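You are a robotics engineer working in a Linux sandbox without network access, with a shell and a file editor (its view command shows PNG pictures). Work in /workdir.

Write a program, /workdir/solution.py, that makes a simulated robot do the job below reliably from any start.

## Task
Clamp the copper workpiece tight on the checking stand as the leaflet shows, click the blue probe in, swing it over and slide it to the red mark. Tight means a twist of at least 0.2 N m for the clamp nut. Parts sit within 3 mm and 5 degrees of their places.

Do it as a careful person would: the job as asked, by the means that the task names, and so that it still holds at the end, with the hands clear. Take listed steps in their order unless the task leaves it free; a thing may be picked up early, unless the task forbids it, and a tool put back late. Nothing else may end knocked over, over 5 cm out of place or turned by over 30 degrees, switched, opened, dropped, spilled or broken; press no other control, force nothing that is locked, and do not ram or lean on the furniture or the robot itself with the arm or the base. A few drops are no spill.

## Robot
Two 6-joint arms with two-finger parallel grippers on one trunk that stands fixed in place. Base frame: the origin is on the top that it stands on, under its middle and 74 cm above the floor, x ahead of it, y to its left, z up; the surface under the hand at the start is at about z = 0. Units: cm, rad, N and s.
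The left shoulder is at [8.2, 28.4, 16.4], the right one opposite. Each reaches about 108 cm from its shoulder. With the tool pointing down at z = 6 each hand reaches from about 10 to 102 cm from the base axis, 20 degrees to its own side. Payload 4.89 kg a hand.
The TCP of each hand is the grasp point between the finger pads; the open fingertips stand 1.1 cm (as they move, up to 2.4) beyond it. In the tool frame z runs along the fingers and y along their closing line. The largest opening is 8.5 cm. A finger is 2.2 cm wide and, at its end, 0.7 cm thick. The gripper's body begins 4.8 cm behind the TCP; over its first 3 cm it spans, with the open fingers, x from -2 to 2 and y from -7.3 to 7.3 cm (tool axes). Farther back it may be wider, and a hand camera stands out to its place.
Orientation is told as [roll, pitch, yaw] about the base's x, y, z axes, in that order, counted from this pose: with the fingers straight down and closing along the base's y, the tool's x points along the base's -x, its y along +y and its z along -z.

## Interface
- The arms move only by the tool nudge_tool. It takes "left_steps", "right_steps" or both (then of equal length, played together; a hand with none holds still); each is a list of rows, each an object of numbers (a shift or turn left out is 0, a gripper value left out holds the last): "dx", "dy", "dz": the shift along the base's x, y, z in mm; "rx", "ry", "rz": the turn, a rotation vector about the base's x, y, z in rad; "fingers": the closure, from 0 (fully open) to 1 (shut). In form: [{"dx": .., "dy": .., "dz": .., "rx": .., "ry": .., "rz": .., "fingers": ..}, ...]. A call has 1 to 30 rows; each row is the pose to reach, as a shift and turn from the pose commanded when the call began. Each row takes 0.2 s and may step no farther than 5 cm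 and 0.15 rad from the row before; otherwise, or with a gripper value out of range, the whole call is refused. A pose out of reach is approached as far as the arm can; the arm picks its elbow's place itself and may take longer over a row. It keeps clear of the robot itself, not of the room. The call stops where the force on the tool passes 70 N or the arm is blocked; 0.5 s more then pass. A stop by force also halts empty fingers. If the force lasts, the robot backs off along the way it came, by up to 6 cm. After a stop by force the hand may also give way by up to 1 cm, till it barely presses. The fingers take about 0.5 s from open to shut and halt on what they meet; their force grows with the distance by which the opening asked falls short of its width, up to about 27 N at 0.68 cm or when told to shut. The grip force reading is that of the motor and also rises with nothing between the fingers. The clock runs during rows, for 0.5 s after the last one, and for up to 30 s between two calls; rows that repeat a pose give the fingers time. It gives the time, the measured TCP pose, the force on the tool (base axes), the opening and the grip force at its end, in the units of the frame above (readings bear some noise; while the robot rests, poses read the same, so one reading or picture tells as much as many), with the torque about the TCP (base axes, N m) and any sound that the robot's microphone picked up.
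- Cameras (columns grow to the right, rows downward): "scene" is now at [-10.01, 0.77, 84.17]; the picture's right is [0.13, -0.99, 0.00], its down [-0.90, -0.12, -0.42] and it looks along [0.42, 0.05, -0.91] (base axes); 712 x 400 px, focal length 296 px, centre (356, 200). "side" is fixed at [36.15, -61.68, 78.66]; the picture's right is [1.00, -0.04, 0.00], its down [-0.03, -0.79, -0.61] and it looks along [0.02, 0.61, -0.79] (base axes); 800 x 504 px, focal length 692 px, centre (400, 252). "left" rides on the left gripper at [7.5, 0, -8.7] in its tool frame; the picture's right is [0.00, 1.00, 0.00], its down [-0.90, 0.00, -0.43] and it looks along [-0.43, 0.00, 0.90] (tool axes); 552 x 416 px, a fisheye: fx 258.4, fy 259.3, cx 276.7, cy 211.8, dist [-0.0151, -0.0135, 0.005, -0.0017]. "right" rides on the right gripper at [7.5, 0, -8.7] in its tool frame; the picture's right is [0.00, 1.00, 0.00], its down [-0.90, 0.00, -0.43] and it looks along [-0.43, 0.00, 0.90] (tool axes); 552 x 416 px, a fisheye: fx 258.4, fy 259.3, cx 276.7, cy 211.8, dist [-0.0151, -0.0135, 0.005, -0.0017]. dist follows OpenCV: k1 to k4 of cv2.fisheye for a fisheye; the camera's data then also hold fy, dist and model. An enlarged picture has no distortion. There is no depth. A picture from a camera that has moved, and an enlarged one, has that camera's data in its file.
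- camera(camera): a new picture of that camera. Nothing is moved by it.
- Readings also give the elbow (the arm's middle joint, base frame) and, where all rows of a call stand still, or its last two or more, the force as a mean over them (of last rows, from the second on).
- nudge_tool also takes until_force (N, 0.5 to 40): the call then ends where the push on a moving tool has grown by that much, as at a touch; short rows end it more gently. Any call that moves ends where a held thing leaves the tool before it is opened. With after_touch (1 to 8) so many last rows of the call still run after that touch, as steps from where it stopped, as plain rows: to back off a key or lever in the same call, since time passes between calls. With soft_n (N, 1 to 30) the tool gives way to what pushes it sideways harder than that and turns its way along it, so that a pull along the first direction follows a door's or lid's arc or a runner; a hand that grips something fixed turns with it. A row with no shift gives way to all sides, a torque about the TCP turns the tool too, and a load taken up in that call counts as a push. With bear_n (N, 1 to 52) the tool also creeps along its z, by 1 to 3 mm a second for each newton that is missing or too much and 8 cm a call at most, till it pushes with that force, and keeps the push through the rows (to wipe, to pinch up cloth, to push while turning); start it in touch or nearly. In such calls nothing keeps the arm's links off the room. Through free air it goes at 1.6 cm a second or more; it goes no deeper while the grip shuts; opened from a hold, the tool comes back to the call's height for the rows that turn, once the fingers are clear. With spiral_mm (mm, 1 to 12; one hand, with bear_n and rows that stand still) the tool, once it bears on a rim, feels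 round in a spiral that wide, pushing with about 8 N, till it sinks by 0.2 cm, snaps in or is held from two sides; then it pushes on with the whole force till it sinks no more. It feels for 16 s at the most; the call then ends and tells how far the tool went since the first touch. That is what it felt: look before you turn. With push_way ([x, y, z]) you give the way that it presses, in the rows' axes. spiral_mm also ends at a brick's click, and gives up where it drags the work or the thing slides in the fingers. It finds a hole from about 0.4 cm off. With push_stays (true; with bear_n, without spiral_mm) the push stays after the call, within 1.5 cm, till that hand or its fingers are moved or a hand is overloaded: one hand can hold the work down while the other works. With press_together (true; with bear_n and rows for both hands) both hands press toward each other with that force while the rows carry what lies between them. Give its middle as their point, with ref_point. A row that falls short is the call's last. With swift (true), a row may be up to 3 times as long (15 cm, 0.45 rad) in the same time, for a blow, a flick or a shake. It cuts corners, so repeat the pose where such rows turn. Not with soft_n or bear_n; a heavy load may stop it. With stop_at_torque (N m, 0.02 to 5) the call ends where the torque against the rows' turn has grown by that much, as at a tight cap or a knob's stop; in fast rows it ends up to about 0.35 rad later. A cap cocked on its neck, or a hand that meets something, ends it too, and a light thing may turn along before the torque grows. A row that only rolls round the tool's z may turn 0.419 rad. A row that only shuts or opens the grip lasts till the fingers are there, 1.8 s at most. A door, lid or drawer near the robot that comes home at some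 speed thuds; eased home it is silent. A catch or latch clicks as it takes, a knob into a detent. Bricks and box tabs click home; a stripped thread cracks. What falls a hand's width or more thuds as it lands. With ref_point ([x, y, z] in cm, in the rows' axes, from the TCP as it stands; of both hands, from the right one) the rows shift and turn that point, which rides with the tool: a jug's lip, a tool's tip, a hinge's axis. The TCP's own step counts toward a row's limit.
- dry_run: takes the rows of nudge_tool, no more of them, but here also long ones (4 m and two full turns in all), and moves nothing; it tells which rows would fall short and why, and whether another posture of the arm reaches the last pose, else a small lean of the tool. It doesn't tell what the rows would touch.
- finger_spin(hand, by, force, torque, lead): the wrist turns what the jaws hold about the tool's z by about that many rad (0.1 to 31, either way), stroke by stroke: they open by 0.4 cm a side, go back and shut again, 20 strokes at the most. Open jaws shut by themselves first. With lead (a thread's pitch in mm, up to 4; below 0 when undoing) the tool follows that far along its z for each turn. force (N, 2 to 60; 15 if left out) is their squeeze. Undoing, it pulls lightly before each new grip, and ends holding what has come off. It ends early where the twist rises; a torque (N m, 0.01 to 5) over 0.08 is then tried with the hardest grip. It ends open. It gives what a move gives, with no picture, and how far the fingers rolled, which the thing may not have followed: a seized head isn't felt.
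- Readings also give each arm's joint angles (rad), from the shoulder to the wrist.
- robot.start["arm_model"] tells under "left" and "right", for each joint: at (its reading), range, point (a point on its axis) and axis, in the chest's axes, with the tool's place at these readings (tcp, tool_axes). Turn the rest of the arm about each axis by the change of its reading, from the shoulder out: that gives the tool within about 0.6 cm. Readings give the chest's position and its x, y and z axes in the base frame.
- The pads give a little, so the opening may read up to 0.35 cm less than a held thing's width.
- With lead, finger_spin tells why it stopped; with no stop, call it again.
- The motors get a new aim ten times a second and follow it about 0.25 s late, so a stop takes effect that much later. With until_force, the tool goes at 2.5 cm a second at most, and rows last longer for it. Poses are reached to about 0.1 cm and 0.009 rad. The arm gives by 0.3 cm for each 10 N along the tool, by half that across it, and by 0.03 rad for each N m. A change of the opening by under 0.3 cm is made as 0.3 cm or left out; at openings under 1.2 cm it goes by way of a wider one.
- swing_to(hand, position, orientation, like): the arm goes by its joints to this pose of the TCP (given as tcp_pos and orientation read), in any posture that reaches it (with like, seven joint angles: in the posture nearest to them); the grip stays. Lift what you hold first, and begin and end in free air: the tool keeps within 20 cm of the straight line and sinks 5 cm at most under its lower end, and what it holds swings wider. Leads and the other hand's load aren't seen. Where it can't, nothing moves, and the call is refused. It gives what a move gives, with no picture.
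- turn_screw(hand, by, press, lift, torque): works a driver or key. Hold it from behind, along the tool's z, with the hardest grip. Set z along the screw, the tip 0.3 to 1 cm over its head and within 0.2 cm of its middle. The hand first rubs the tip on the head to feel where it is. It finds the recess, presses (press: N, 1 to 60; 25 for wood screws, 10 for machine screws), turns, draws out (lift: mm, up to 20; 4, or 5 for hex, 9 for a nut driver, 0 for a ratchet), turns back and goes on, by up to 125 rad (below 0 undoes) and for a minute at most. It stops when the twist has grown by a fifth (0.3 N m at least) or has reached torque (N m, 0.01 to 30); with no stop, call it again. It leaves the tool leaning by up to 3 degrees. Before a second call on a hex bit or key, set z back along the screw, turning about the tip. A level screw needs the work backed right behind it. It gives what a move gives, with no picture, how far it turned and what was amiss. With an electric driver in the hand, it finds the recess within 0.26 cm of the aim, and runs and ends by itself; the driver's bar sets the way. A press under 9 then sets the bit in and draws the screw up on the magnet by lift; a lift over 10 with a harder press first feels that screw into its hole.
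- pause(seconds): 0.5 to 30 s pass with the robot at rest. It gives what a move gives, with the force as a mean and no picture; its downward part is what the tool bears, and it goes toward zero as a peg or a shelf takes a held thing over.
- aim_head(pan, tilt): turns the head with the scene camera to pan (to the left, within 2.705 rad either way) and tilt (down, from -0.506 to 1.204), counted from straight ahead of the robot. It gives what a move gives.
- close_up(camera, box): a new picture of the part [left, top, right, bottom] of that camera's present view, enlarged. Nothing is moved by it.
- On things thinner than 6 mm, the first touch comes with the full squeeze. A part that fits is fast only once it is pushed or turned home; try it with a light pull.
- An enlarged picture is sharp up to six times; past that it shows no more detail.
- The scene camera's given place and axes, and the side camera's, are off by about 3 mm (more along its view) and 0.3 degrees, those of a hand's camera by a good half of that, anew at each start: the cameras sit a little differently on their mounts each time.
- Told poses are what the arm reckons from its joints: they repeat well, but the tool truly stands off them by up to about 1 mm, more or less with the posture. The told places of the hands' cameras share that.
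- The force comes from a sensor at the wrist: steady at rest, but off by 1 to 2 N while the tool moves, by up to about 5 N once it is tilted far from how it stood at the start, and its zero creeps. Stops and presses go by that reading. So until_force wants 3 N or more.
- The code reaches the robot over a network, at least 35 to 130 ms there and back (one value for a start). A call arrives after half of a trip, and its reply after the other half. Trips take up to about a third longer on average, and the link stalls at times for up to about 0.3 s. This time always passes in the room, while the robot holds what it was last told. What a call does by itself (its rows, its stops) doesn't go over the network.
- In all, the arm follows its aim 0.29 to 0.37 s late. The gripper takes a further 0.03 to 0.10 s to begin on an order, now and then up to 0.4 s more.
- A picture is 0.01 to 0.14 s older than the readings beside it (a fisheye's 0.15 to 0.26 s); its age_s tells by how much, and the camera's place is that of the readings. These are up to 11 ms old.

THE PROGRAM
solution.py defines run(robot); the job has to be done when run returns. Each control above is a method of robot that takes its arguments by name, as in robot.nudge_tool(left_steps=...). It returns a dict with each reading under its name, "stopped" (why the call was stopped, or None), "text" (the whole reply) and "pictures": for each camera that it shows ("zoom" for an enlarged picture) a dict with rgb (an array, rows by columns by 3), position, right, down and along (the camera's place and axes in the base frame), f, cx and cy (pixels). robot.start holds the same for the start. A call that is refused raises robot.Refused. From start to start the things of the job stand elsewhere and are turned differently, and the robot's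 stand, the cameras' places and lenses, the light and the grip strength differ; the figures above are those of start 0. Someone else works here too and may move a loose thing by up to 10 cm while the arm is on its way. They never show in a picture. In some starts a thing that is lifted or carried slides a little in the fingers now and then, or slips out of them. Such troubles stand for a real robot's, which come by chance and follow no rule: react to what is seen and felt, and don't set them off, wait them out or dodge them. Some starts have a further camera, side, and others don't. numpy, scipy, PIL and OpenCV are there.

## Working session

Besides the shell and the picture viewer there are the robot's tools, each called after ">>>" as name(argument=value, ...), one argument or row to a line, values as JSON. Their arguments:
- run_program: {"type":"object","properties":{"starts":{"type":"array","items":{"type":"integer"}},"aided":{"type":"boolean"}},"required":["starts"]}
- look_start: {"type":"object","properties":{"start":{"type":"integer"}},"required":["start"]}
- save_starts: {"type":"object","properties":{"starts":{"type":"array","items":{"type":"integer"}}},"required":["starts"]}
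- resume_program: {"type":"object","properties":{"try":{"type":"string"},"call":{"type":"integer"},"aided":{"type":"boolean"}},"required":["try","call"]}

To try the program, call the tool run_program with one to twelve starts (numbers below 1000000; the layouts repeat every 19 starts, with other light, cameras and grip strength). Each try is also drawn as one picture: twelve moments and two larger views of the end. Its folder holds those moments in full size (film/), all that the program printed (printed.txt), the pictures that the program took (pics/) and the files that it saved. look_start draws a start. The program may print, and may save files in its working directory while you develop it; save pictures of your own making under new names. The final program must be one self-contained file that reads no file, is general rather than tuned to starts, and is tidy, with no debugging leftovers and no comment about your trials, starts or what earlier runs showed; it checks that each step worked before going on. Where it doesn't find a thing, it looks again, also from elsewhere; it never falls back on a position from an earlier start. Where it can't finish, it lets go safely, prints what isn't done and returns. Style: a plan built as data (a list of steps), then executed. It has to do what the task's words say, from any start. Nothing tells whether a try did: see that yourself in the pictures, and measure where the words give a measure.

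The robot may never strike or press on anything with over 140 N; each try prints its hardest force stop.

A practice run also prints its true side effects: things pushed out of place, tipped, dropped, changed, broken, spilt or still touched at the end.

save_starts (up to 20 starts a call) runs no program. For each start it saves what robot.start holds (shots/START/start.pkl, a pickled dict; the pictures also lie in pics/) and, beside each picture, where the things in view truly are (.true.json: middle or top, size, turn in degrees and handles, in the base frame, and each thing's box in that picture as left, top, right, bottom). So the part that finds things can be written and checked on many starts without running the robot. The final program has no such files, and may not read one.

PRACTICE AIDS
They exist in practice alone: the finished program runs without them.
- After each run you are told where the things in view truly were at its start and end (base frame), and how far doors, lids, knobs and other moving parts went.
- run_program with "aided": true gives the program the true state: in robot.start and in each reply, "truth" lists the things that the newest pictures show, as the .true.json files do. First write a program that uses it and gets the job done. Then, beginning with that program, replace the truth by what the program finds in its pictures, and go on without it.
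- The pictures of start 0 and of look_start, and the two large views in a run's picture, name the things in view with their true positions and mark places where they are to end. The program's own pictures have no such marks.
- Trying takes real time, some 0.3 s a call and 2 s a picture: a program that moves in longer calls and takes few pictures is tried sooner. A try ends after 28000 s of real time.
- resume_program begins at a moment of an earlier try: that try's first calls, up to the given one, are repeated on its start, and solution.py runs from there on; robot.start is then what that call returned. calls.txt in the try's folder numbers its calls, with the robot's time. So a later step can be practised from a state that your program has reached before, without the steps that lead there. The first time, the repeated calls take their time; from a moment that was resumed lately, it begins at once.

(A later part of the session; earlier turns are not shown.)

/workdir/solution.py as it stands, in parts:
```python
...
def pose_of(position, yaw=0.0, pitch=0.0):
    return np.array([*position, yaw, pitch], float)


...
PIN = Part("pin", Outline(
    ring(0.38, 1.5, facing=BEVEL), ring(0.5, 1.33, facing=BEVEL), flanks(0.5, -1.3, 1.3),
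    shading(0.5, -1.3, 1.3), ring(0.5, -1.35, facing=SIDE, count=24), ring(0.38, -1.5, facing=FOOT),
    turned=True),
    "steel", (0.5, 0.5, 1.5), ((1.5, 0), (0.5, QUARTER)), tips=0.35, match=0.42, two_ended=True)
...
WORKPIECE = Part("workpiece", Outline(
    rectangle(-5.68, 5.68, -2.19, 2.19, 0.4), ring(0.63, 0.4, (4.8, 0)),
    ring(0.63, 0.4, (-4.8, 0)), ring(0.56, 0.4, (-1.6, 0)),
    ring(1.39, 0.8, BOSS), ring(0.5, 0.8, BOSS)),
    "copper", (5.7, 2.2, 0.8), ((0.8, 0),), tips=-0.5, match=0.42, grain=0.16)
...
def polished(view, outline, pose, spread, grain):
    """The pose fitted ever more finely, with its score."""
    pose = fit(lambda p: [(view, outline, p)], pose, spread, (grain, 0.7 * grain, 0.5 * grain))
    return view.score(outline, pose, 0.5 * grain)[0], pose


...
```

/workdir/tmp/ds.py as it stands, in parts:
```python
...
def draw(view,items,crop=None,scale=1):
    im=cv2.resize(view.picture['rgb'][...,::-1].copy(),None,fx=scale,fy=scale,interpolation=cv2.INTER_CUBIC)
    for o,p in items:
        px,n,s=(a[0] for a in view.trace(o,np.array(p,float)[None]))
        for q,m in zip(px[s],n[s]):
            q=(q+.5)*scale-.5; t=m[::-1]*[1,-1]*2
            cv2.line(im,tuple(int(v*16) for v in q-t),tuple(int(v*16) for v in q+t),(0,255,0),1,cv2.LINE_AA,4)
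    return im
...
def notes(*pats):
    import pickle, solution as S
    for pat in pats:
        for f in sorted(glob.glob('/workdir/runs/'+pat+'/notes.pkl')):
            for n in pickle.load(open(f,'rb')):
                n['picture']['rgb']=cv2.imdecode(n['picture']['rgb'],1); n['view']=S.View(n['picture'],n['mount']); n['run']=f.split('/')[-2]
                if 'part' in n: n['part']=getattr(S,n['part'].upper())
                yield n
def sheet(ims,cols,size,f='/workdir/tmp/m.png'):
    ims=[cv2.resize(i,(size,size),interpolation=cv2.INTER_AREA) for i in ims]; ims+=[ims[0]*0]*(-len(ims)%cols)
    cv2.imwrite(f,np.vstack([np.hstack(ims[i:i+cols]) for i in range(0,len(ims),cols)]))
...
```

>>> run_program(
  starts=[45,46,51,54],
  aided=true,
)

```text
start 45: the program ran to its end; ended at 407 s after 274 calls; force stops 0; side effects: clamp washer is still touched; picture: runs/039_start45/film.png
truly, at the start (base frame, cm): locating pin middle [25.8, 21.8, 1.5], turned -112.0 degrees; locating pin middle [44.2, 16.4, 1.5], turned 36.0 degrees; copper test workpiece middle [19.9, -13.2, 0.8], turned -49.0 degrees; clamp washer middle [44.5, 10.5, 2.1], turned -90.0 degrees; clamp nut middle [10.0, -1.2, 0.8], turned 76.0 degrees; gauging probe middle [27.0, -23.0, 6.6], turned -90.0 degrees; swing arm middle [42.3, -15.3, 8.0], turned to 80.0 degrees (shut 0.0, open 80.0); probe slide middle [40.9, -16.8, 7.9], slid to 0.0 (shut 0.0, open 4.2); probe leaflet middle [58.2, 1.3, 13.3], turned -91.0 degrees; notebook middle [60.0, 35.0, 0.7], turned -84.0 degrees
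truly, at the end (base frame, cm): locating pin middle [33.0, -0.7, 2.1], turned -169.0 degrees; locating pin middle [33.0, -10.3, 2.1], turned 35.0 degrees; copper test workpiece middle [33.0, -5.5, 2.8], turned -90.0 degrees; clamp washer middle [32.8, -2.5, 49.5], turned 147.0 degrees; clamp nut middle [10.0, -1.2, 0.8], turned 76.0 degrees; gauging probe middle [27.0, -23.0, 6.6], turned -90.0 degrees; clogged element middle [41.0, -57.0, 2.8], turned -90.0 degrees; scrap tray middle [36.0, -45.8, 1.5], turned -90.0 degrees; new element middle [31.0, -57.0, 2.8], turned -90.0 degrees; filter leaflet middle [61.9, -72.0, 13.3], turned -90.0 degrees; probe slide middle [40.9, -16.8, 7.9], slid to 0.0 (shut 0.0, open 4.2)
truly, parts that move: swing arm turns from 0 (shut) to 80 (open) degrees: 80 at the start, 80 to 80 on the way, 80 at the end; probe slide slides from 0 (shut) to 42 (open) mm: 0 at the start, 0 to 0 on the way, 0 at the end
1 -5.57  0.6 ] tries 0 room -0.3
[264 394] no approach left [ 20.85 -11.27   1.81  -5.57   0.6 ] tries 0 room -0.3
[264 394] no approach left [20.85  0.73  1.81 -5.57  0.6 ] tries 0 room -0.3
[264 394] no approach left [18.85  6.73  1.81 -5.57  0.6 ] tries 0 room -0.3
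Setback while trying to clear the hands: there is no free spot for the washer.
[266 396] no approach left [20.85 -5.27  1.81 -5.57  0.6 ] tries 0 room -0.3
[266 396] no approach left [ 20.85 -11.27   1.81  -5.57   0.6 ] tries 0 room -0.3
[266 396] no approach left [20.85  0.73  1.81 -5.57  0.6 ] tries 0 room -0.3
[266 396] no approach left [18.85  6.73  1.81 -5.57  0.6 ] tries 0 room -0.3
Setback while trying to clear the hands: there is no free spot for the washer.
[268 399] no approach left [20.85 -5.27  1.81 -5.57  0.6 ] tries 0 room -0.3
[268 399] no approach left [ 20.85 -11.27   1.81  -5.57   0.6 ] tries 0 room -0.3
[268 399] no approach left [20.85  0.73  1.81 -5.57  0.6 ] tries 0 room -0.3
[268 399] no approach left [18.85  6.73  1.81 -5.57  0.6 ] tries 0 room -0.3
Setback while trying to clear the hands: there is no free spot for the washer.
[270 402] no approach left [20.85 -5.27  1.81 -5.57  0.6 ] tries 0 room -0.3
[270 402] no approach left [ 20.85 -11.27   1.81  -5.57   0.6 ] tries 0 room -0.3
[270 402] no approach left [20.85  0.73  1.81 -5.57  0.6 ] tries 0 room -0.3
[270 402] no approach left [18.85  6.73  1.81 -5.57  0.6 ] tries 0 room -0.3
Setback while trying to clear the hands: there is no free spot for the washer.
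[272 404] no approach left [20.85 -5.27  1.81 -5.57  0.6 ] tries 0 room -0.3
[272 404] no approach left [ 20.85 -11.27   1.81  -5.57   0.6 ] tries 0 room -0.3
[272 404] no approach left [20.85  0.73  1.81 -5.57  0.6 ] tries 0 room -0.3
[272 404] no approach left [18.85  6.73  1.81 -5.57  0.6 ] tries 0 room -0.3
Setback while trying to clear the hands: there is no free spot for the washer.
[274 407] no approach left [20.85 -5.27  1.81 -5.57  0.6 ] tries 0 room -0.3
[274 407] no approach left [ 20.85 -11.27   1.81  -5.57   0.6 ] tries 0 room -0.3
[274 407] no approach left [20.85  0.73  1.81 -5.57  0.6 ] tries 0 room -0.3
[274 407] no approach left [18.85  6.73  1.81 -5.57  0.6 ] tries 0 room -0.3
Setback while trying to clear the hands: there is no free spot for the washer.
Not done: put the washer on the stud; screw the nut on; tighten the nut; put the probe in its socket; see that the probe has clicked in; swing the probe over; slide the probe to the red mark.

start 46: the program ran to its end; ended at 1336 s after 740 calls; force stops 0; side effects: none; picture: runs/039_start46/film.png
truly, at the start (base frame, cm): locating pin middle [56.7, 18.7, 1.5], turned -136.0 degrees; locating pin middle [37.2, -22.4, 1.5], turned -1.0 degrees; copper test workpiece middle [15.7, 2.0, 0.8], turned -165.0 degrees; clamp washer middle [44.5, 5.5, 2.1], turned -90.0 degrees; clamp nut middle [26.2, -4.7, 0.8], turned 55.0 degrees; gauging probe middle [27.0, -28.0, 6.6], turned -90.0 degrees; probe leaflet middle [60.7, -8.4, 13.3], turned -93.0 degrees; swing arm middle [42.3, -20.3, 8.0], turned to 80.0 degrees (shut 0.0, open 80.0); probe slide middle [40.9, -21.8, 7.9], slid to 0.0 (shut 0.0, open 4.2); notebook middle [60.0, 30.0, 0.7], turned -84.0 degrees
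truly, at the end (base frame, cm): locating pin middle [33.0, -5.7, 2.1], turned -169.0 degrees; locating pin middle [33.0, -15.3, 2.1], turned 40.0 degrees; copper test workpiece middle [32.9, -10.5, 2.8], turned -90.0 degrees; clamp washer middle [33.0, -8.9, 3.4], turned -139.0 degrees; clamp nut middle [33.0, -8.9, 4.3], turned -136.0 degrees; gauging probe middle [33.0, -12.7, 9.8], turned -169.0 degrees; swing arm middle [37.6, -15.1, 8.0], turned to 0.1 degrees (shut 0.0, open 80.0); probe slide middle [33.0, -14.1, 7.9], slid to 2.79 (shut 0.0, open 4.2); probe leaflet middle [60.7, -8.4, 13.3], turned -93.0 degrees
truly, parts that move: swing arm turns from 0 (shut) to 80 (open) degrees: 80 at the start, -0 to 80 on the way, 0.1 at the end; probe slide slides from 0 (shut) to 42 (open) mm: 0 at the start, 0 to 27.9 on the way, 27.9 at the end
29 1119] spin text ['fingers rolled: 5.096', 'strokes: 7', 'stopped: the twist at the wrist rose to the torque asked for']
[629 1119] spin 0.38 [ 0.01 -0.04  0.19  0.89  0.01] [-0.7  0.5 -0.5]
[632 1122] seated nut 0.84 [ 0.02  0.02 -0.08  0.    0.  ]
Done: screw the nut on.
[636 1126] approach right [32.95 -8.94  6.15  1.2   0.  ] room 0.93 cost 0.77 try 0
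[642 1142] spin text ['fingers rolled: 2.496', 'strokes: 2']
[647 1166] spin text ['fingers rolled: 2.496', 'strokes: 2']
[652 1197] spin text ['fingers rolled: 2.496', 'strokes: 3']
[657 1213] spin text ['fingers rolled: 0.0', 'strokes: 2', 'stopped: the twist at the wrist rose to the torque asked for']
[657 1213] tighten 0.38 [32.97 -8.88  6.02 -1.02  0.01] [-1.2  0.3 -0.5]
Done: tighten the nut.
[663 1219] approach right [ 27.12 -28.22  11.89   0.     0.  ] room 5.26 cost 0.1 try 0
[665 1220] examine probe 0.99 [ 27.06 -28.01   6.6    0.     0.  ] [-0.06  0.22  0.    0.    0.  ] [([27.0, -28.0, 6.6], -90.0, 0)]
[673 1234] gripped [ 27.04 -27.99  11.97   0.    -0.01] [-0.02  0.02  0.08  0.   -0.01] 2.27 [-0.6  0.   0.5] [0.1, 42.7]
[676 1237] hold probe [-0.01 -0.   -5.37  0.    0.01] firm 0.62 [0.07 0.   0.04 0.   0.01] slid 0.52 [ 1.97 -0.   -1.31  0.   -0.08] 2.27
[679 1241] approach right [ 39.45 -21.65  15.13  -0.    -0.01] room 4.02 cost 0.0 try 0
[681 1242] hold probe [ 0.06  0.   -5.33  0.    0.01] firm 0.61 [-0.04 -0.02  0.02  0.    0.  ] slid 0.49 [ 1.91 -0.   -1.44  0.   -0.08] 2.27
[683 1244] swing arm 1.01 [-0.02  0.02  0.    1.4   0.  ] 80.04
[683 1244] slide 0.73 [0.02 0.   0.   0.   0.  ]
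[690 1259] touch [0.02 0.04 0.13 0.   0.  ] [0.2 0.4 1.1] True
[691 1261] press [0.03 0.05 0.11 0.   0.  ] [-0.7 -1.   7.9] False
[694 1265] HEARD nudge_tool ['heard: snap']
[694 1265] click [0.05 0.03 0.01 0.   0.  ] [-2.7 -0.9 21.7]
[701 1271] seated probe 1.02 [-0.02  0.01 -0.02  0.    0.  ]
Done: put the probe in its socket.
Done: see that the probe has clicked in.
[706 1278] swing arm 0.83 [-0.01 -0.01  0.    1.38  0.  ] 79.05
[715 1298] swung [ 0.02  0.57 -0.05 -0.06  0.  ] [-1.  -2.6 -0.6] True
[720 1302] swing arm 0.86 [-0.    0.01  0.   -0.    0.  ] -0.03
Done: swing the probe over.
[725 1309] swing arm 0.79 [-0.   -0.01  0.    0.    0.  ] 0.02
[725 1309] mark 9.97 7.24
[732 1323] slid [-0.53  0.    0.01  0.   -0.  ] [3.1 0.8 0.7]
[735 1327] swing arm 0.84 [0.   0.02 0.   0.   0.  ] 0.15
[735 1327] mark 10.03 9.99
Done: slide the probe to the red mark.
Done: clear the hands.
The job is done.

start 51: the program ran to its end; ended at 917 s after 496 calls; force stops 0; side effects: none; picture: runs/039_start51/film.png
truly, at the start (base frame, cm): locating pin middle [23.3, -18.2, 1.5], turned 140.0 degrees; locating pin middle [37.7, -3.1, 1.5], turned 153.0 degrees; copper test workpiece middle [33.5, 23.0, 0.8], turned -12.0 degrees; clamp washer middle [34.5, 15.5, 2.1], turned -90.0 degrees; clamp nut middle [24.4, 32.9, 0.8], turned 78.0 degrees; gauging probe middle [17.0, -18.0, 6.6], turned -90.0 degrees; probe leaflet middle [52.5, -0.2, 13.3], turned -91.0 degrees; notebook middle [50.0, 40.0, 0.7], turned -84.0 degrees; swing arm middle [32.3, -10.3, 8.0], turned to 80.0 degrees (shut 0.0, open 80.0); probe slide middle [30.9, -11.8, 7.9], slid to 0.0 (shut 0.0, open 4.2)
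truly, at the end (base frame, cm): locating pin middle [23.0, -5.3, 2.1], turned 36.0 degrees; locating pin middle [23.0, 4.3, 2.1], turned 44.0 degrees; copper test workpiece middle [23.0, -0.4, 2.8], turned -90.0 degrees; clamp washer middle [23.0, 1.1, 3.4], turned -146.0 degrees; clamp nut middle [23.0, 1.1, 4.3], turned -80.0 degrees; gauging probe middle [23.0, -2.8, 9.8], turned -170.0 degrees; probe leaflet middle [52.5, -0.2, 13.3], turned -91.0 degrees
truly, parts that move: swing arm turns from 0 (shut) to 80 (open) degrees: 80 at the start, -0 to 80 on the way, 0.4 at the end; probe slide slides from 0 (shut) to 42 (open) mm: 0 at the start, 0 to 28 on the way, 28 at the end
 -0.5  0.5] [0.1, 26.9]
[369 738] STOP nudge_tool stopped in row 8 (right hand): the held thing left the tool; the commanded pose is now the measured one
Setback while trying to put the probe in its socket: the probe has slipped in the fingers.
[388 752] survey probe [(0.85, [17.1, -18.2, 6.6, 0.0, 0.0])]
[394 763] approach right [ 22.33 -18.07  22.     0.     0.  ] room 9.98 cost 0.02 try 0
[396 764] look round [ 17.08 -18.07   0.  ] [(0.85, [17.1, -18.2, 6.6, 0.0, 0.0])]
[400 768] approach right [ 17.1  -18.16  11.89   0.     0.  ] room 5.26 cost 0.04 try 0
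[402 769] examine probe 0.99 [ 17.16 -18.     6.6    0.     0.  ] [0.06 0.16 0.   0.   0.  ] [([17.0, -17.9, 6.6], -90.0, 0)]
[410 783] gripped [ 17.16 -18.    11.9   -0.01  -0.01] [-0.    0.    0.01 -0.01 -0.01] 2.27 [ 0.  -0.1  0.3] [0.0, 27.1]
[413 786] hold probe [-0.03 -0.   -5.3   0.    0.  ] firm 0.62 [ 0.03 -0.07  0.02  0.    0.01] slid 0.49 [ 1.95 -0.04 -1.37  0.   -0.08] 2.27
[416 790] approach right [ 29.58 -11.69  15.08  -0.    -0.01] room 3.99 cost 0.03 try 0
[418 791] hold probe [ 0.01 -0.   -5.28  0.    0.01] firm 0.61 [-0.06 -0.06  0.01  0.   -0.  ] slid 0.47 [ 1.37 -0.03 -0.48  0.   -0.16] 2.27
[420 793] swing arm 0.92 [0.01 0.01 0.   1.4  0.  ] 80.05
[420 793] slide 0.74 [0.02 0.   0.   0.   0.  ]
[427 808] touch [ 0.06  0.02  0.1  -0.    0.  ] [-0.7 -0.2  1.8] True
[428 810] press [ 0.08  0.03  0.09 -0.    0.  ] [-1.2 -0.1  8.9] False
[430 814] HEARD nudge_tool ['heard: snap']
[430 814] click [ 0.09  0.05 -0.03 -0.   -0.  ] [-1.9 -0.1 24.1]
[437 820] seated probe 0.95 [ 0.05 -0.05 -0.    0.    0.  ]
Done: put the probe in its socket.
Done: see that the probe has clicked in.
[442 826] swing arm 0.86 [ 0.01 -0.04  0.    1.4   0.  ] 79.97
[451 847] swung [ 0.05  0.61  0.04 -0.06 -0.01] [-0.1 -1.8  0.2] True
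[455 850] swing arm 0.83 [-0.   -0.01  0.    0.    0.  ] 0.02
Done: swing the probe over.
[460 858] swing arm 0.7 [0.   0.01 0.   0.   0.  ] 0.07
[460 858] mark 9.96 7.23
[468 873] slid [-0.54  0.03 -0.01 -0.    0.01] [ 3.2 -0.1 -0.2]
[471 877] swing arm 0.73 [ 0. -0.  0.  0.  0.] 0.11
[471 877] mark 10.02 9.88
[478 888] slid [-0.52  0.   -0.03 -0.    0.  ] [ 2.9  0.1 -0.7]
[481 892] swing arm 0.74 [ 0.01 -0.01  0.    0.    0.  ] 0.11
[481 892] mark 10.04 9.89
[488 904] slid [-0.58 -0.01 -0.04 -0.   -0.  ] [ 3.2  0.5 -0.8]
[491 907] swing arm 0.81 [0.02 0.   0.   0.01 0.  ] 0.44
[491 907] mark 10.03 9.99
Done: slide the probe to the red mark.
Done: clear the hands.
The job is done.

start 54: the program ran to its end; ended at 766 s after 398 calls; force stops 0; side effects: none; picture: runs/039_start54/film.png
truly, at the start (base frame, cm): locating pin middle [21.8, 13.9, 1.5], turned -20.0 degrees; locating pin middle [49.5, -6.5, 1.5], turned 167.0 degrees; copper test workpiece middle [12.1, 13.4, 0.8], turned -29.0 degrees; clamp washer middle [44.5, 10.5, 2.1], turned -90.0 degrees; clamp nut middle [44.5, 19.1, 0.8], turned 22.0 degrees; gauging probe middle [27.0, -23.0, 6.6], turned -90.0 degrees; notebook middle [60.0, 35.0, 0.7], turned -84.0 degrees; swing arm middle [42.3, -15.3, 8.0], turned to 80.0 degrees (shut 0.0, open 80.0); probe leaflet middle [61.9, -8.9, 13.3], turned -91.0 degrees; probe slide middle [40.9, -16.8, 7.9], slid to 0.0 (shut 0.0, open 4.2)
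truly, at the end (base frame, cm): locating pin middle [33.0, -10.3, 2.1], turned -21.0 degrees; locating pin middle [33.0, -0.7, 2.1], turned -125.0 degrees; copper test workpiece middle [33.0, -5.5, 2.8], turned -90.0 degrees; clamp washer middle [33.0, -3.8, 3.4], turned -148.0 degrees; clamp nut middle [33.0, -3.9, 4.3], turned -132.0 degrees; gauging probe middle [33.0, -7.7, 9.8], turned -170.0 degrees; swing arm middle [37.6, -10.1, 8.0], turned to 0.1 degrees (shut 0.0, open 80.0); probe leaflet middle [61.9, -8.9, 13.3], turned -91.0 degrees; probe slide middle [33.0, -9.1, 7.9], slid to 2.75 (shut 0.0, open 4.2)
truly, parts that move: swing arm turns from 0 (shut) to 80 (open) degrees: 80 at the start, -0 to 80 on the way, 0.1 at the end; probe slide slides from 0 (shut) to 42 (open) mm: 0 at the start, 0 to 27.5 on the way, 27.5 at the end
0.03 -0.03 -2.82  0.01] [ 0.4 -1.2  0.3]
[283 530] seated nut 0.98 [-0.02 -0.06 -0.11  0.    0.  ]
Done: screw the nut on.
[287 536] approach left [33.02 -3.89  6.15 -1.2   0.  ] room 0.93 cost 0.46 try 0
[293 560] spin text ['fingers rolled: 2.496', 'strokes: 3']
[294 579] spin text ['fingers rolled: 2.496', 'strokes: 3']
[299 602] spin text ['fingers rolled: 2.496', 'strokes: 2']
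[304 620] spin text ['fingers rolled: 0.14', 'strokes: 2', 'stopped: the twist at the wrist rose to the torque asked for']
[304 620] tighten 0.23 [33.05 -3.87  6.05 -2.49  0.  ] [ 1.1 -1.   0.9]
Done: tighten the nut.
[314 635] approach right [ 27.19 -23.21  11.89   0.     0.  ] room 5.26 cost 0.01 try 0
[316 636] examine probe 1.02 [ 27.13 -23.02   6.6    0.     0.  ] [-0.06  0.2   0.    0.    0.  ] [([27.0, -23.0, 6.6], -90.0, 0)]
[321 647] gripped [ 27.1  -23.11  11.95  -0.    -0.  ] [-0.03 -0.09  0.06 -0.   -0.  ] 2.28 [-0.3  0.3  0.1] [0.0, 24.8]
[324 651] hold probe [ 0.03  0.   -5.35  0.    0.  ] firm 0.62 [ 0.02 -0.05  0.03  0.    0.01] slid 0.51 [ 1.73 -0.03 -1.16  0.   -0.08] 2.28
[327 655] approach right [ 39.55 -16.62  15.12  -0.    -0.01] room 4.01 cost 0.01 try 0
[329 656] hold probe [ 0.05 -0.   -5.32  0.    0.01] firm 0.65 [-0.01 -0.04  0.02  0.   -0.  ] slid 0.48 [ 1.48  0.01 -0.75  0.   -0.17] 2.28
[331 658] swing arm 0.97 [-0.02 -0.02  0.    1.4   0.  ] 80.06
[331 658] slide 0.73 [0.02 0.   0.   0.   0.  ]
[338 672] touch [-0.   -0.01  0.14  0.    0.  ] [0.1 0.3 2.1] True
[339 675] press [-0.02  0.01  0.13  0.   -0.  ] [ 0.4 -0.2  8.2] False
[342 679] HEARD nudge_tool ['heard: snap']
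[342 679] click [ 0.07 -0.02 -0.01  0.   -0.  ] [-2.  -1.6 21.9]
[349 685] seated probe 0.98 [ 0.02 -0.07 -0.03  0.    0.  ]
Done: put the probe in its socket.
Done: see that the probe has clicked in.
[354 691] swing arm 0.89 [-0.04 -0.01  0.    1.39  0.  ] 79.76
[363 712] swung [ 0.02  0.57 -0.01 -0.06  0.  ] [-0.5 -2.8  0.8] True
[368 716] swing arm 0.86 [-0.02  0.01  0.    0.    0.  ] 0.08
Done: swing the probe over.
[373 724] swing arm 0.8 [-0.03 -0.02  0.    0.    0.  ] 0.09
[373 724] mark 9.96 7.27
[381 739] slid [-0.6  -0.01  0.04 -0.   -0.  ] [ 3.6  0.9 -1.1]
[384 742] swing arm 0.82 [-0.01  0.01  0.    0.    0.  ] 0.15
[384 742] mark 10.03 9.91
[390 753] slid [-0.56  0.03 -0.04 -0.   -0.  ] [ 3.2  0.9 -1.7]
[393 757] swing arm 0.87 [-0.01 -0.02  0.    0.    0.  ] 0.15
[393 757] mark 10.02 9.95
Done: slide the probe to the red mark.
Done: clear the hands.
The job is done.
```

```bash
cd /workdir; grep -n "washer" runs/039_start45/printed.txt | head -30 | cut -c1-260; echo; sed -n '/Done: lay/,+16p' runs/039_start45/printed.txt | cut -c1-260
```

```text
5:[61 76] survey workpiece [(0.72, [20.0, -13.2, 0.8, -0.9, 0.0])] probe [(0.86, [27.3, -23.2, 6.6, 0.0, 0.0])] nut [(0.43, [10.2, -1.3, 0.8, 0.0, 3.1])] washer [(0.84, [44.6, 10.4, 2.1, 0.0, 0.0])] pin [(0.57, [44.2, 16.2, 1.5, 0.0, 0.0]), (0.56, [25.8, 21.6,
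37:[179 267] examine washer 1.13 [44.62 10.54  2.1   0.    0.  ] [0.01 0.12 0.   0.   0.  ] [([44.5, 10.5, 2.1], -90.0, 0)]
39:[190 284] hold washer [ 0.05  0.   -2.17  0.    0.  ] firm 0.72 [ 0.05 -0.01  0.    0.   -0.  ] slid 0.75 [ 0.18 -0.   -0.17  0.   -0.05] 2.58
41:Setback while trying to put the washer on the stud: the left hand was stopped on its way: stopped in row 20 (left hand): the held thing left the tool; the commanded pose is now the measured one.
42:[211 304] survey probe [(0.86, [27.3, -23.2, 6.6, 0.0, 0.0])] nut [(0.45, [10.2, -1.3, 0.8, 0.0, 3.1])] washer []
46:[228 346] examine washer 0.64 [32.85 -2.9   3.4   0.    0.  ] [ 0.04 -0.4   0.    0.    0.  ] [([32.7, -2.6, 4.0], 147.0, 28)]
47:[235 353] examine washer 0.64 [32.93 -2.82  3.4   0.    0.  ] [0.08 0.08 0.   0.   0.  ] [([32.7, -2.6, 4.0], 147.0, 28)]
49:[246 369] hold washer [-0.03  0.   -2.25  0.   -0.  ] firm 0.52 [-0.02  0.06  0.01  0.   -0.  ] slid 0.99 [-0.16  0.06  0.54  0.   -0.6 ] 2.58
54:Setback while trying to put the washer on the stud: there is no free spot for the washer.
59:Setback while trying to put the washer on the stud: there is no free spot for the washer.
64:Setback while trying to put the washer on the stud: there is no free spot for the washer.
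69:Setback while trying to put the washer on the stud: there is no free spot for the washer.
74:Setback while trying to put the washer on the stud: there is no free spot for the washer.
79:Setback while trying to put the washer on the stud: there is no free spot for the washer.
84:Setback while trying to put the washer on the stud: there is no free spot for the washer.
89:Setback while trying to clear the hands: there is no free spot for the washer.
94:Setback while trying to clear the hands: there is no free spot for the washer.
99:Setback while trying to clear the hands: there is no free spot for the washer.
104:Setback while trying to clear the hands: there is no free spot for the washer.
109:Setback while trying to clear the hands: there is no free spot for the washer.
114:Setback while trying to clear the hands: there is no free spot for the washer.
119:Setback while trying to clear the hands: there is no free spot for the washer.
124:Setback while trying to clear the hands: there is no free spot for the washer.
125:Not done: put the washer on the stud; screw the nut on; tighten the nut; put the probe in its socket; see that the probe has clicked in; swing the probe over; slide the probe to the red mark.

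Done: lay the workpiece on the pins.
[177 266] approach left [44.6  10.42  4.26  0.    0.  ] room 1.16 cost 0.14 try 0
[179 267] examine washer 1.13 [44.62 10.54  2.1   0.    0.  ] [0.01 0.12 0.   0.   0.  ] [([44.5, 10.5, 2.1], -90.0, 0)]
[187 281] gripped [44.57 10.53  4.27  0.    0.  ] [-0.05 -0.01  0.01  0.    0.  ] 2.58 [ 0.6 -0.1  0.8] [29.3, 0.1]
[190 284] hold washer [ 0.05  0.   -2.17  0.    0.  ] firm 0.72 [ 0.05 -0.01  0.    0.   -0.  ] slid 0.75 [ 0.18 -0.   -0.17  0.   -0.05] 2.58
[193 289] STOP nudge_tool stopped in row 20 (left hand): the held thing left the tool; the commanded pose is now the measured one
Setback while trying to put the washer on the stud: the left hand was stopped on its way: stopped in row 20 (left hand): the held thing left the tool; the commanded pose is now the measured one.
[211 304] survey probe [(0.86, [27.3, -23.2, 6.6, 0.0, 0.0])] nut [(0.45, [10.2, -1.3, 0.8, 0.0, 3.1])] washer []
[217 330] approach right [38.33 -3.81 22.    0.    0.  ] room 11.68 cost 0.04 try 0
[219 331] look round [33.08 -3.81  0.  ] [(0.75, [32.8, -2.5, 3.4, 0.0, 0.0])]
[226 345] approach left [32.81 -2.5   5.68 -1.6   0.  ] room 0.48 cost 1.26 try 0
[228 346] examine washer 0.64 [32.85 -2.9   3.4   0.    0.  ] [ 0.04 -0.4   0.    0.    0.  ] [([32.7, -2.6, 4.0], 147.0, 28)]
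[235 353] examine washer 0.64 [32.93 -2.82  3.4   0.    0.  ] [0.08 0.08 0.   0.   0.  ] [([32.7, -2.6, 4.0], 147.0, 28)]
[243 366] gripped [32.88 -2.86  5.65 -1.4   0.  ] [-0.05 -0.04 -0.03  0.    0.  ] 2.58 [0.2 0.1 1.6] [28.5, 0.0]
[246 369] hold washer [-0.03  0.   -2.25  0.   -0.  ] firm 0.52 [-0.02  0.06  0.01  0.   -0.  ] slid 0.99 [-0.16  0.06  0.54  0.   -0.6 ] 2.58
[246 369] no approach left [20.85 -5.27  1.81 -5.57  0.6 ] tries 0 room -0.3
[246 369] no approach left [ 20.85 -11.27   1.81  -5.57   0.6 ] tries 0 room -0.3
```

```bash
cd /workdir; cat > tmp/brief.sh <<'EOF'
for d in "$@"; do echo "== $d"; grep -E "Setback|STOP|no approach|set down|spiral|look round|thud|pop|Not done|Traceback|Error" $d/printed.txt | cut -c1-200 | head -${N:-30}; done
EOF
sh tmp/brief.sh runs/039_start46 runs/039_start51 runs/039_start54
```

```text
== runs/039_start46
[93 149] set down [18.04 -9.97  1.5   0.77 -0.01] [ 0.7 -0.4  0. ]
[130 196] no approach right [ 31.11 -28.06   2.53  -7.83   0.  ] tries 0 room -1.19
[131 197] no approach right [ 31.11 -28.06   2.53  -7.83   0.  ] tries 0 room -0.85
[134 203] no approach left [ 31.11 -28.06   2.53  -7.83   0.  ] tries 0 room -1.19
[135 204] no approach left [ 31.11 -28.06   2.53  -7.83   0.  ] tries 0 room -0.85
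[141 211] look round [ 41.19 -10.01   0.  ] [(0.43, [37.8, -3.4, 3.5, 0.0, 0.0])]
[153 231] look round [ 41.19 -10.01   0.  ] []
[159 242] look round [ 41.19 -26.01   0.  ] []
[165 253] look round [ 25.19 -10.01   0.  ] [(0.47, [14.3, 0.4, 2.7, 0.0, 0.0])]
[183 289] look round [ 41.19 -10.01   0.  ] []
[189 299] look round [ 41.19 -26.01   0.  ] []
[195 310] look round [ 25.19 -10.01   0.  ] []
[203 329] look round [41.19  5.99  0.  ] []
[211 344] look round [ 25.19 -26.01   0.  ] []
[219 359] look round [25.19  5.99  0.  ] []
[225 370] look round [41.19 21.99  0.  ] []
[233 384] look round [  9.19 -10.01   0.  ] []
[241 398] look round [57.19 21.99  0.  ] []
[247 406] look round [25.19 21.99  0.  ] []
[253 414] look round [9.19 5.99 0.  ] []
[262 430] look round [  9.19 -26.01   0.  ] []
[270 444] look round [ 9.19 21.99  0.  ] []
[276 452] look round [41.19 37.99  0.  ] []
[282 461] look round [25.19 37.99  0.  ] []
[288 469] look round [57.19 37.99  0.  ] []
[314 474] no approach left [ 5.32 34.44 22.   -2.4   0.  ] tries 25 room 16.15
[337 480] no approach right [ 5.32 34.44 22.   -2.4   0.  ] tries 20 room 16.15
Setback while trying to put in the second pin: the pin is nowhere to be seen.
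[420 610] look round [15.57  1.89  0.  ] [(0.52, [15.7, 2.0, 0.8, 3.4, 0.0]), (0.35, [12.5, 1.0, 0.8, 0.3, 0.0])]
[454 684] spiral [ 0.15 -0.07  2.23  0.   -0.01] [-1.8  1.   8.8] None 9, -0.553]
== runs/039_start51
[95 167] STOP nudge_tool stopped in row 8 (right hand): it sank and bears again, or is held from two sides; the commanded pose is now the measured one
[95 167] spiral [-0.35 -0.24  0.22  0.   -0.03] [1.1 2.1 0.8] stopped in row 8 (right hand): it sank and bears again, or is held from two sides; the commanded pose is now the measured one  since the f
[155 259] STOP nudge_tool stopped in row 6 (left hand): the held thing left the tool; the commanded pose is now the measured one
Setback while trying to lay the workpiece on the pins: the workpiece has slipped in the fingers.
[182 289] look round [33.51 22.94  0.  ] [(0.87, [33.6, 23.1, 0.8, -0.2, 0.0]), (0.33, [36.7, 22.4, 0.8, 2.9, 0.0])]
[285 419] set down [25.96 15.95  0.69 -0.57 -0.  ] [ 0.3 -0.5  0.8]
[369 738] STOP nudge_tool stopped in row 8 (right hand): the held thing left the tool; the commanded pose is now the measured one
Setback while trying to put the probe in its socket: the probe has slipped in the fingers.
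[396 764] look round [ 17.08 -18.07   0.  ] [(0.85, [17.1, -18.2, 6.6, 0.0, 0.0])]
== runs/039_start54
Setback while trying to lay the workpiece on the pins: the fingers did not get round the workpiece.
[181 259] look round [12.13 13.44  0.  ] [(0.82, [18.4, 7.2, 0.8, -0.5, 0.0])]
```

```bash
cd /workdir; head -75 runs/039_start46/printed.txt | grep -v "look round\|room 1[0-9]\." | cut -c1-330; ls runs/039_start45/pics | tail -8
```

```text
[26 34] gauge right [ 41.2  -10.03   0.     0.     0.  ] [ 0.19 -0.05 -0.21] [-3.37  2.39  1.7 ] [0.89 0.73 0.88 0.82]
[46 63] gauge left [ 41.19 -10.01   0.     0.     0.  ] [0.09 0.14 0.13] [-0.68 -3.96 -0.48] [0.84 0.85 0.82 0.75]
[46 63] bearings [ 41.19 -10.01   0.     0.     0.  ] [50.52 -8.37  0.   -0.06  0.  ] 80.14
Done: find the checking stand.
[61 76] survey workpiece [(0.74, [15.6, 1.9, 0.8, 3.4, 0.0]), (0.34, [12.5, 1.0, 0.8, 0.3, 0.0])] probe [(0.88, [27.1, -28.2, 6.6, 0.0, 0.0])] nut [(0.91, [26.2, -4.9, 0.8, 0.0, 0.0])] washer [(0.83, [44.5, 5.4, 2.1, 0.0, 0.0])] pin [(0.66, [37.2, -22.5, 1.5, 0.0, 0.0]), (0.33, [31.1, -28.1, 0.5, -1.6, 1.6])]
[67 115] approach right [ 36.73 -22.54   4.51   0.    -0.35] room 0.69 cost 10.77 try 0
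[69 116] examine pin 0.95 [ 37.22 -22.44   1.5    0.     0.  ] [0.03 0.1  0.   0.   0.  ] [([56.7, 18.7, 1.5], -136.0, 0), ([37.2, -22.4, 1.5], -1.0, 0)]
[77 130] gripped [ 36.74 -22.47   4.54   0.    -0.36] [-0.02 -0.03  0.03  0.   -0.01] 1.0 [ 0.1 -0.1  0.6] [0.2, 43.0]
[80 133] hold pin [-0.61  0.   -3.02  0.    0.36] firm 0.51 [ 0.01  0.01 -0.    0.    0.  ] slid 0.49 [ 0.69  0.01 -0.95  0.    0.47] 1.0
[83 138] approach right [ 17.65 -10.34   4.84   0.77  -0.36] room 2.56 cost 0.1 try 0
[85 139] hold pin [-0.61  0.   -3.02  0.    0.36] firm 0.57 [ 0.02  0.04 -0.    0.    0.  ] slid 0.56 [-0.04  0.04  0.11  0.   -0.01] 1.0
[91 146] touch [-0.02 -0.04  0.   -0.   -0.01] [ 0.6 -0.6  1.1] True
[92 149] press [ 0.02  0.02  0.    0.   -0.01] [ 0.4 -0.8  3.7] False
[93 149] set down [18.04 -9.97  1.5   0.77 -0.01] [ 0.7 -0.4  0. ]
[102 158] examine pin 0.84 [17.96 -9.99  1.5   0.    0.  ] [-0.08 -0.02  0.   -0.77  0.  ] [([56.7, 18.7, 1.5], -136.0, 0), ([18.0, -10.0, 1.5], 43.0, 0)]
[110 172] gripped [ 17.91 -10.04   4.27   0.79  -0.01] [-0.05 -0.05 -0.01 -0.01 -0.01] 1.0 [-0.4  0.8  1. ] [0.0, 42.5]
[113 175] hold pin [ 0.05  0.   -2.77  0.    0.01] firm 0.86 [-0.01  0.01 -0.    0.    0.  ] slid 0.5 [ 1.48 -0.03  0.28  0.   -0.4 ] 1.0
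[116 179] approach right [ 32.9  -15.39   4.87   0.8   -0.01] room 0.72 cost 0.63 try 0
[118 180] hold pin [ 0.04  0.   -2.77  0.    0.01] firm 0.66 [-0.    0.03 -0.    0.   -0.  ] slid 0.51 [ 1.18 -0.02  0.93  0.   -0.3 ] 1.0
[124 189] touch [ 0.02  0.01  0.02 -0.    0.01] [1.  0.1 1.4] True
[125 191] press [ 0.06  0.03 -0.   -0.    0.01] [-1.6 -1.3 12.6] False
[130 196] seated pin 0.72 [ 0.03  0.02 -0.05  0.    0.  ]
Done: put in the first pin.
[130 196] no approach right [ 31.11 -28.06   2.53  -7.83   0.  ] tries 0 room -1.19
[131 197] no approach right [ 31.11 -28.06   2.53  -7.83   0.  ] tries 0 room -0.85
[134 203] no approach left [ 31.11 -28.06   2.53  -7.83   0.  ] tries 0 room -1.19
[135 204] no approach left [ 31.11 -28.06   2.53  -7.83   0.  ] tries 0 room -0.85
[145 222] approach right [37.78 -3.43  6.28  0.    0.  ] room 1.92 cost 0.04 try 0
[147 223] examine pin 0.32 [36.74 -2.82  3.5   0.    0.  ] [-1.04  0.6   0.    0.    0.  ] [([56.7, 18.7, 1.5], -136.0, 0), ([33.0, -15.3, 2.1], 43.0, 0)]
[172 272] approach left [14.29  0.41  5.48 -1.    0.  ] room 1.75 cost 0.1 try 0
[174 273] examine pin 0.12 [12.03 -1.34  1.7   0.13  1.57] [-2.25 -1.75 -1.    0.13  1.57] [([56.7, 18.7, 1.5], -136.0, 0), ([33.0, -15.3, 2.1], 43.0, 0)]
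[209 343] approach right [ 30.44 -26.01  22.     0.     0.  ] room 8.87 cost 0.0 try 0
[231 383] approach right [ 14.44 -10.01  22.     0.     0.  ] room 6.64 cost 0.08 try 0
[239 396] approach left [60.85 18.22 22.   -0.8   0.  ] room 2.17 cost 0.14 try 0
[251 413] approach left [12.85  2.22 22.   -0.8   0.  ] room 5.43 cost 0.01 try 0
[286 468] approach left [60.85 41.75 22.    0.8   0.  ] room 2.17 cost 0.13 try 0
Setback while trying to put in the second pin: the pin is nowhere to be seen.
[353 491] survey workpiece [(0.75, [15.6, 1.9, 0.8, 3.4, 0.0]), (0.34, [12.5, 1.0, 0.8, 0.3, 0.0])] probe [(0.87, [27.1, -28.2, 6.6, 0.0, 0.0])] nut [(0.91, [26.2, -4.9, 0.8, 0.0, 0.0])] washer [(0.84, [44.5, 5.4, 2.1, 0.0, 0.0])] pin [(0.42, [56.6, 18.6, 1.5, 0.0, 0.0]), (0.32, [31.1, -28.0, 0.5, -1.6, 1.6])]
250_zoom.json
250_zoom.png
260_zoom.json
260_zoom.png
267_zoom.json
267_zoom.png
279_zoom.json
279_zoom.png
```

```bash
cd /workdir; sed -n '/Done: put in the second/,/Done: lay/p' runs/039_start46/printed.txt | cut -c1-250; echo; sed -n '/Done: find/,/Done: put in the first/p' runs/039_start51/printed.txt | cut -c1-250; head -3 runs/039_start51/printed.txt
```

```text
Done: put in the second pin.
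[395 575] approach left [15.57  1.89  2.5  -2.86  0.  ] room 0.82 cost 0.91 try 0
[397 576] examine workpiece 0.31 [15.98  2.04  0.8   0.27  0.  ] [ 0.41  0.15  0.   -3.15  0.  ] [([15.7, 2.0, 0.8], -165.0, 0)]
[412 592] survey workpiece [(0.44, [15.6, 1.9, 0.8, 3.4, 0.0]), (0.35, [12.5, 1.0, 0.8, 0.3, 0.0])] probe [(0.88, [27.1, -28.2, 6.6, 0.0, 0.0])] nut [(0.91, [26.2, -4.9, 0.8, 0.0, 0.0])] washer [(0.84, [44.5, 5.4, 2.1, 0.0, 0.0])]
[418 609] approach left [20.82  1.89 22.    0.    0.  ] room 9.09 cost 0.08 try 0
[420 610] look round [15.57  1.89  0.  ] [(0.52, [15.7, 2.0, 0.8, 3.4, 0.0]), (0.35, [12.5, 1.0, 0.8, 0.3, 0.0])]
[425 622] approach left [15.65  1.96  2.5  -2.88  0.  ] room 0.82 cost 0.92 try 0
[427 623] examine workpiece 0.54 [15.67  1.93  0.8   0.27  0.  ] [ 0.02 -0.03  0.   -3.13  0.  ] [([15.7, 2.0, 0.8], -165.0, 0)]
[435 638] gripped [15.6   1.95  2.48 -2.87  0.  ] [-0.07  0.02 -0.02  0.    0.  ] 4.35 [-0.7 -0.8  0.2] [43.1, 0.1]
[438 641] hold workpiece [-0.05  0.   -1.68  3.14  0.  ] firm 0.48 [ 0.1   0.03 -0.04  0.   -0.01] slid 0.48 [ 0.16  0.01 -0.2   0.    0.01] 4.35
[444 656] approach left [ 32.94 -10.57   4.52   1.57  -0.01] room 0.79 cost 1.2 try 0
[446 657] hold workpiece [ 0.05  0.   -1.72  3.14 -0.01] firm 0.53 [-0.05 -0.01  0.01  0.    0.01] slid 0.55 [-0.2   0.01  0.24  0.   -0.02] 4.35
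[452 665] touch [-0.01 -0.05  2.28  0.    0.  ] [0.4 0.1 0.2] True
[453 667] press [-0.   -0.09  2.26 -0.   -0.  ] [-1.6  1.4 11.4] False
[454 684] spiral [ 0.15 -0.07  2.23  0.   -0.01] [-1.8  1.   8.8] None 9, -0.553]
right_elbow: [-3.39, -35.51, 57.3]
left joints allow a turn about the tool's z of: [5.411, -0.524]
the left tool went since the first touch: [0.12, 0.01, -0.04]
chest position: [0.0, -0.01, 16.39]
chest axes: [[1.0, 0.0, 0.0], [0.0, 1.0, 0.0], [0.0, 0.0, 1.0]]
head pan, tilt: [0.002, 1.1]
Setback while trying to lay the workpiece on the pins: the workpiece does not go in.
[458 687] no approach left [ 18.   -15.99   2.81 -11.    -0.  ] tries 1 room 1.08
[461 692] approach left [40.   20.01  2.81  1.57 -0.  ] room 1.08 cost 0.5 try 0
[463 693] hold workpiece [-0.01 -0.   -1.71  3.14 -0.  ] firm 0.47 [ 0.06 -0.    0.01  0.    0.01] slid 0.51 [ 0.35  0.01 -0.23  0.    0.02] 4.35
[469 700] touch [ 0.03 -0.03  0.05 -0.   -0.  ] [-0.2 -0.2 -0.1] True
[470 703] press [ 0.03 -0.04  0.01 -0.    0.  ] [0.  0.  2.3] False
[470 703] set down [40.03 19.96  0.81  4.71 -0.  ] [ 0.1 -0.2 -2.7]
[477 714] approach left [40.03 19.96  2.5  -1.57  0.  ] room 0.82 cost 0.74 try 0
[479 715] examine workpiece 0.74 [40.08 19.81  0.8   1.58  0.  ] [ 0.05 -0.16  0.   -3.13  0.  ] [([40.1, 19.9, 0.8], 90.0, 0)]
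[487 730] gripped [40.08 19.82  2.51 -1.56 -0.  ] [ 0.    0.01  0.01 -0.   -0.  ] 4.35 [-0.7 -1.2  0.3] [42.7, 0.1]
[490 733] hold workpiece [ 0.01 -0.   -1.71  3.14 -0.  ] firm 0.69 [ 0.06 -0.01 -0.05  0.   -0.01] slid 0.7 [ 0.08 -0.01 -0.1   0.   -0.01] 4.35
[495 745] approach left [ 32.94 -10.61   4.55   1.57  -0.02] room 0.82 cost 1.17 try 0
[497 746] hold workpiece [ 0.07 -0.   -1.76  3.14 -0.02] firm 0.79 [-0.08  0.01 -0.02  0.    0.01] slid 0.84 [-0.2   0.01  0.12  0.    0.  ] 4.35
[504 757] touch [-0.    0.01 -0.02  0.    0.  ] [-0.1 -0.5 -0.4] True
[505 760] press [ 0.06 -0.01 -0.07  0.    0.  ] [-2.   2.1 10.6] False
[511 765] seated workpiece 0.88 [-0.05  0.04 -0.03  0.    0.  ]
Done: lay the workpiece on the pins.

Done: find the checking stand.
[61 79] survey workpiece [(0.74, [33.6, 23.0, 0.8, -0.2, 0.0]), (0.32, [36.6, 22.3, 0.8, 2.9, 0.0])] probe [(0.87, [17.1, -18.2, 6.6, 0.0, 0.0])] nut [(0.93, [24.4, 32.9, 0.8, 0.0, 0.0])] washer [(0.96, [34.6, 15.4, 2.1, 0.0, 0.0])] pin [(0.62, [23.3
[68 122] approach right [ 23.27 -18.37   4.28   2.6    0.  ] room 1.18 cost 0.66 try 0
[70 123] examine pin 0.75 [ 23.34 -18.27   1.5    0.     0.  ] [0.07 0.1  0.   0.   0.  ] [([23.3, -18.2, 1.5], 140.0, 0), ([37.7, -3.1, 1.5], 153.0, 0)]
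[78 138] gripped [ 23.38 -18.33   4.3    2.6   -0.  ] [ 0.04 -0.06  0.02  0.   -0.  ] 0.99 [0.  0.2 0.6] [0.1, 26.9]
[81 141] hold pin [ 0.07 -0.   -2.8   0.    0.  ] firm 0.78 [-0.2   0.07 -0.03  0.   -0.01] slid 0.81 [ 0.05  0.07 -0.4   0.    0.  ] 0.96
[85 148] approach right [23.14 -5.23  4.92  0.8   0.01] room 0.77 cost 0.63 try 0
[87 150] hold pin [-0.13  0.   -2.83  0.   -0.01] firm 0.63 [ 0.02 -0.08 -0.01  0.   -0.  ] slid 0.49 [ 1.25 -0.02  0.83  0.   -0.24] 0.96
[93 157] touch [-0.02 -0.01  1.68  0.    0.01] [-0.7 -0.1  0.4] True
[94 159] press [-0.06  0.01  0.65  0.    0.01] [-4.8 -1.2  8.8] False
[95 167] STOP nudge_tool stopped in row 8 (right hand): it sank and bears again, or is held from two sides; the commanded pose is now the measured one
[95 167] spiral [-0.35 -0.24  0.22  0.   -0.03] [1.1 2.1 0.8] stopped in row 8 (right hand): it sank and bears again, or is held from two sides; the commanded pose is now the measured one  since the first touch: [-0.29, -0.24, -0.41]
chest position: [0.02, -0.01, 16.4]
chest axes: [[1.0, 0.0, 0.0], [0.0, 1.0, 0.0], [0.0, 0.0, 1.0]]
head pan, tilt: [0.0, 1.101]
stopped in row 8 (right hand): it sank and bears again, or is held from two sides; the commanded pose is now the measured one
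[100 172] seated pin 0.78 [ 0.06  0.01 -0.11  0.    0.  ]
Done: put in the first pin.
[26 37] gauge left [31.27 -0.07  0.    0.    0.  ] [0.2  0.06 0.19] [ 3.22  0.   -0.72] [0.92 0.83 0.95 0.8 ]
[46 66] gauge right [31.28 -0.05  0.   -0.    0.  ] [ 0.01 -0.12  0.09] [-0.2   0.24  0.75] [0.86 0.76 0.89 0.85]
[46 66] bearings [31.28 -0.05  0.   -0.    0.  ] [43.36 -0.55  0.   -0.02  0.  ] 80.2
```

```bash
cd /workdir; cat > tmp/t_a.py <<'EOF'
import sys,time; sys.path[:0]=['.','tmp']
from ds import *
from solution import *
ims=[]
for n in notes('039_start46'):
    if n['kind']=='examine' and n['part'] is WORKPIECE:
        v=n['view']; t=[t for t in n['truth'] if 'workpiece' in t['name']][0]
        p=pose_of(t['centre'],np.radians(t['yaw']))
        print(n['call'],polished(v,WORKPIECE.outline,p,[.15,.15,0,.03,0],.16),polished(v,WORKPIECE.outline,p+[0,0,0,np.pi,0],[.15,.15,0,.03,0],.16))
        ims.append(draw(v,[(WORKPIECE.outline,n['pose'])]))
    if n['kind']=='round' and n['call']==241:
        v=n['view']; p=pose_of((56.7,18.7,1.5)); print(polished(v,PIN.outline,p,[.15,.15,0,0,0],.08))
        ims.append(draw(v,[]))
sheet(ims,2,500)
EOF
python3 tmp/t_a.py
```

```text
(np.float64(0.3965724725326595), array([56.66, 18.77,  1.5 ,  0.  ,  0.  ]))
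397 (np.float64(0.7756019459528133), array([15.71,  1.99,  0.8 , -2.88,  0.  ])) (np.float64(0.4708334893273631), array([15.71,  1.95,  0.8 ,  0.27,  0.  ]))
427 (np.float64(0.7898590586332814), array([15.69,  1.97,  0.8 , -2.88,  0.  ])) (np.float64(0.4832401598080966), array([15.69,  1.94,  0.8 ,  0.27,  0.  ]))
479 (np.float64(0.6912169210700613), array([40.07, 19.85,  0.8 ,  1.57,  0.  ])) (np.float64(0.46135448022750075), array([40.07, 19.85,  0.8 ,  4.72,  0.  ]))
```

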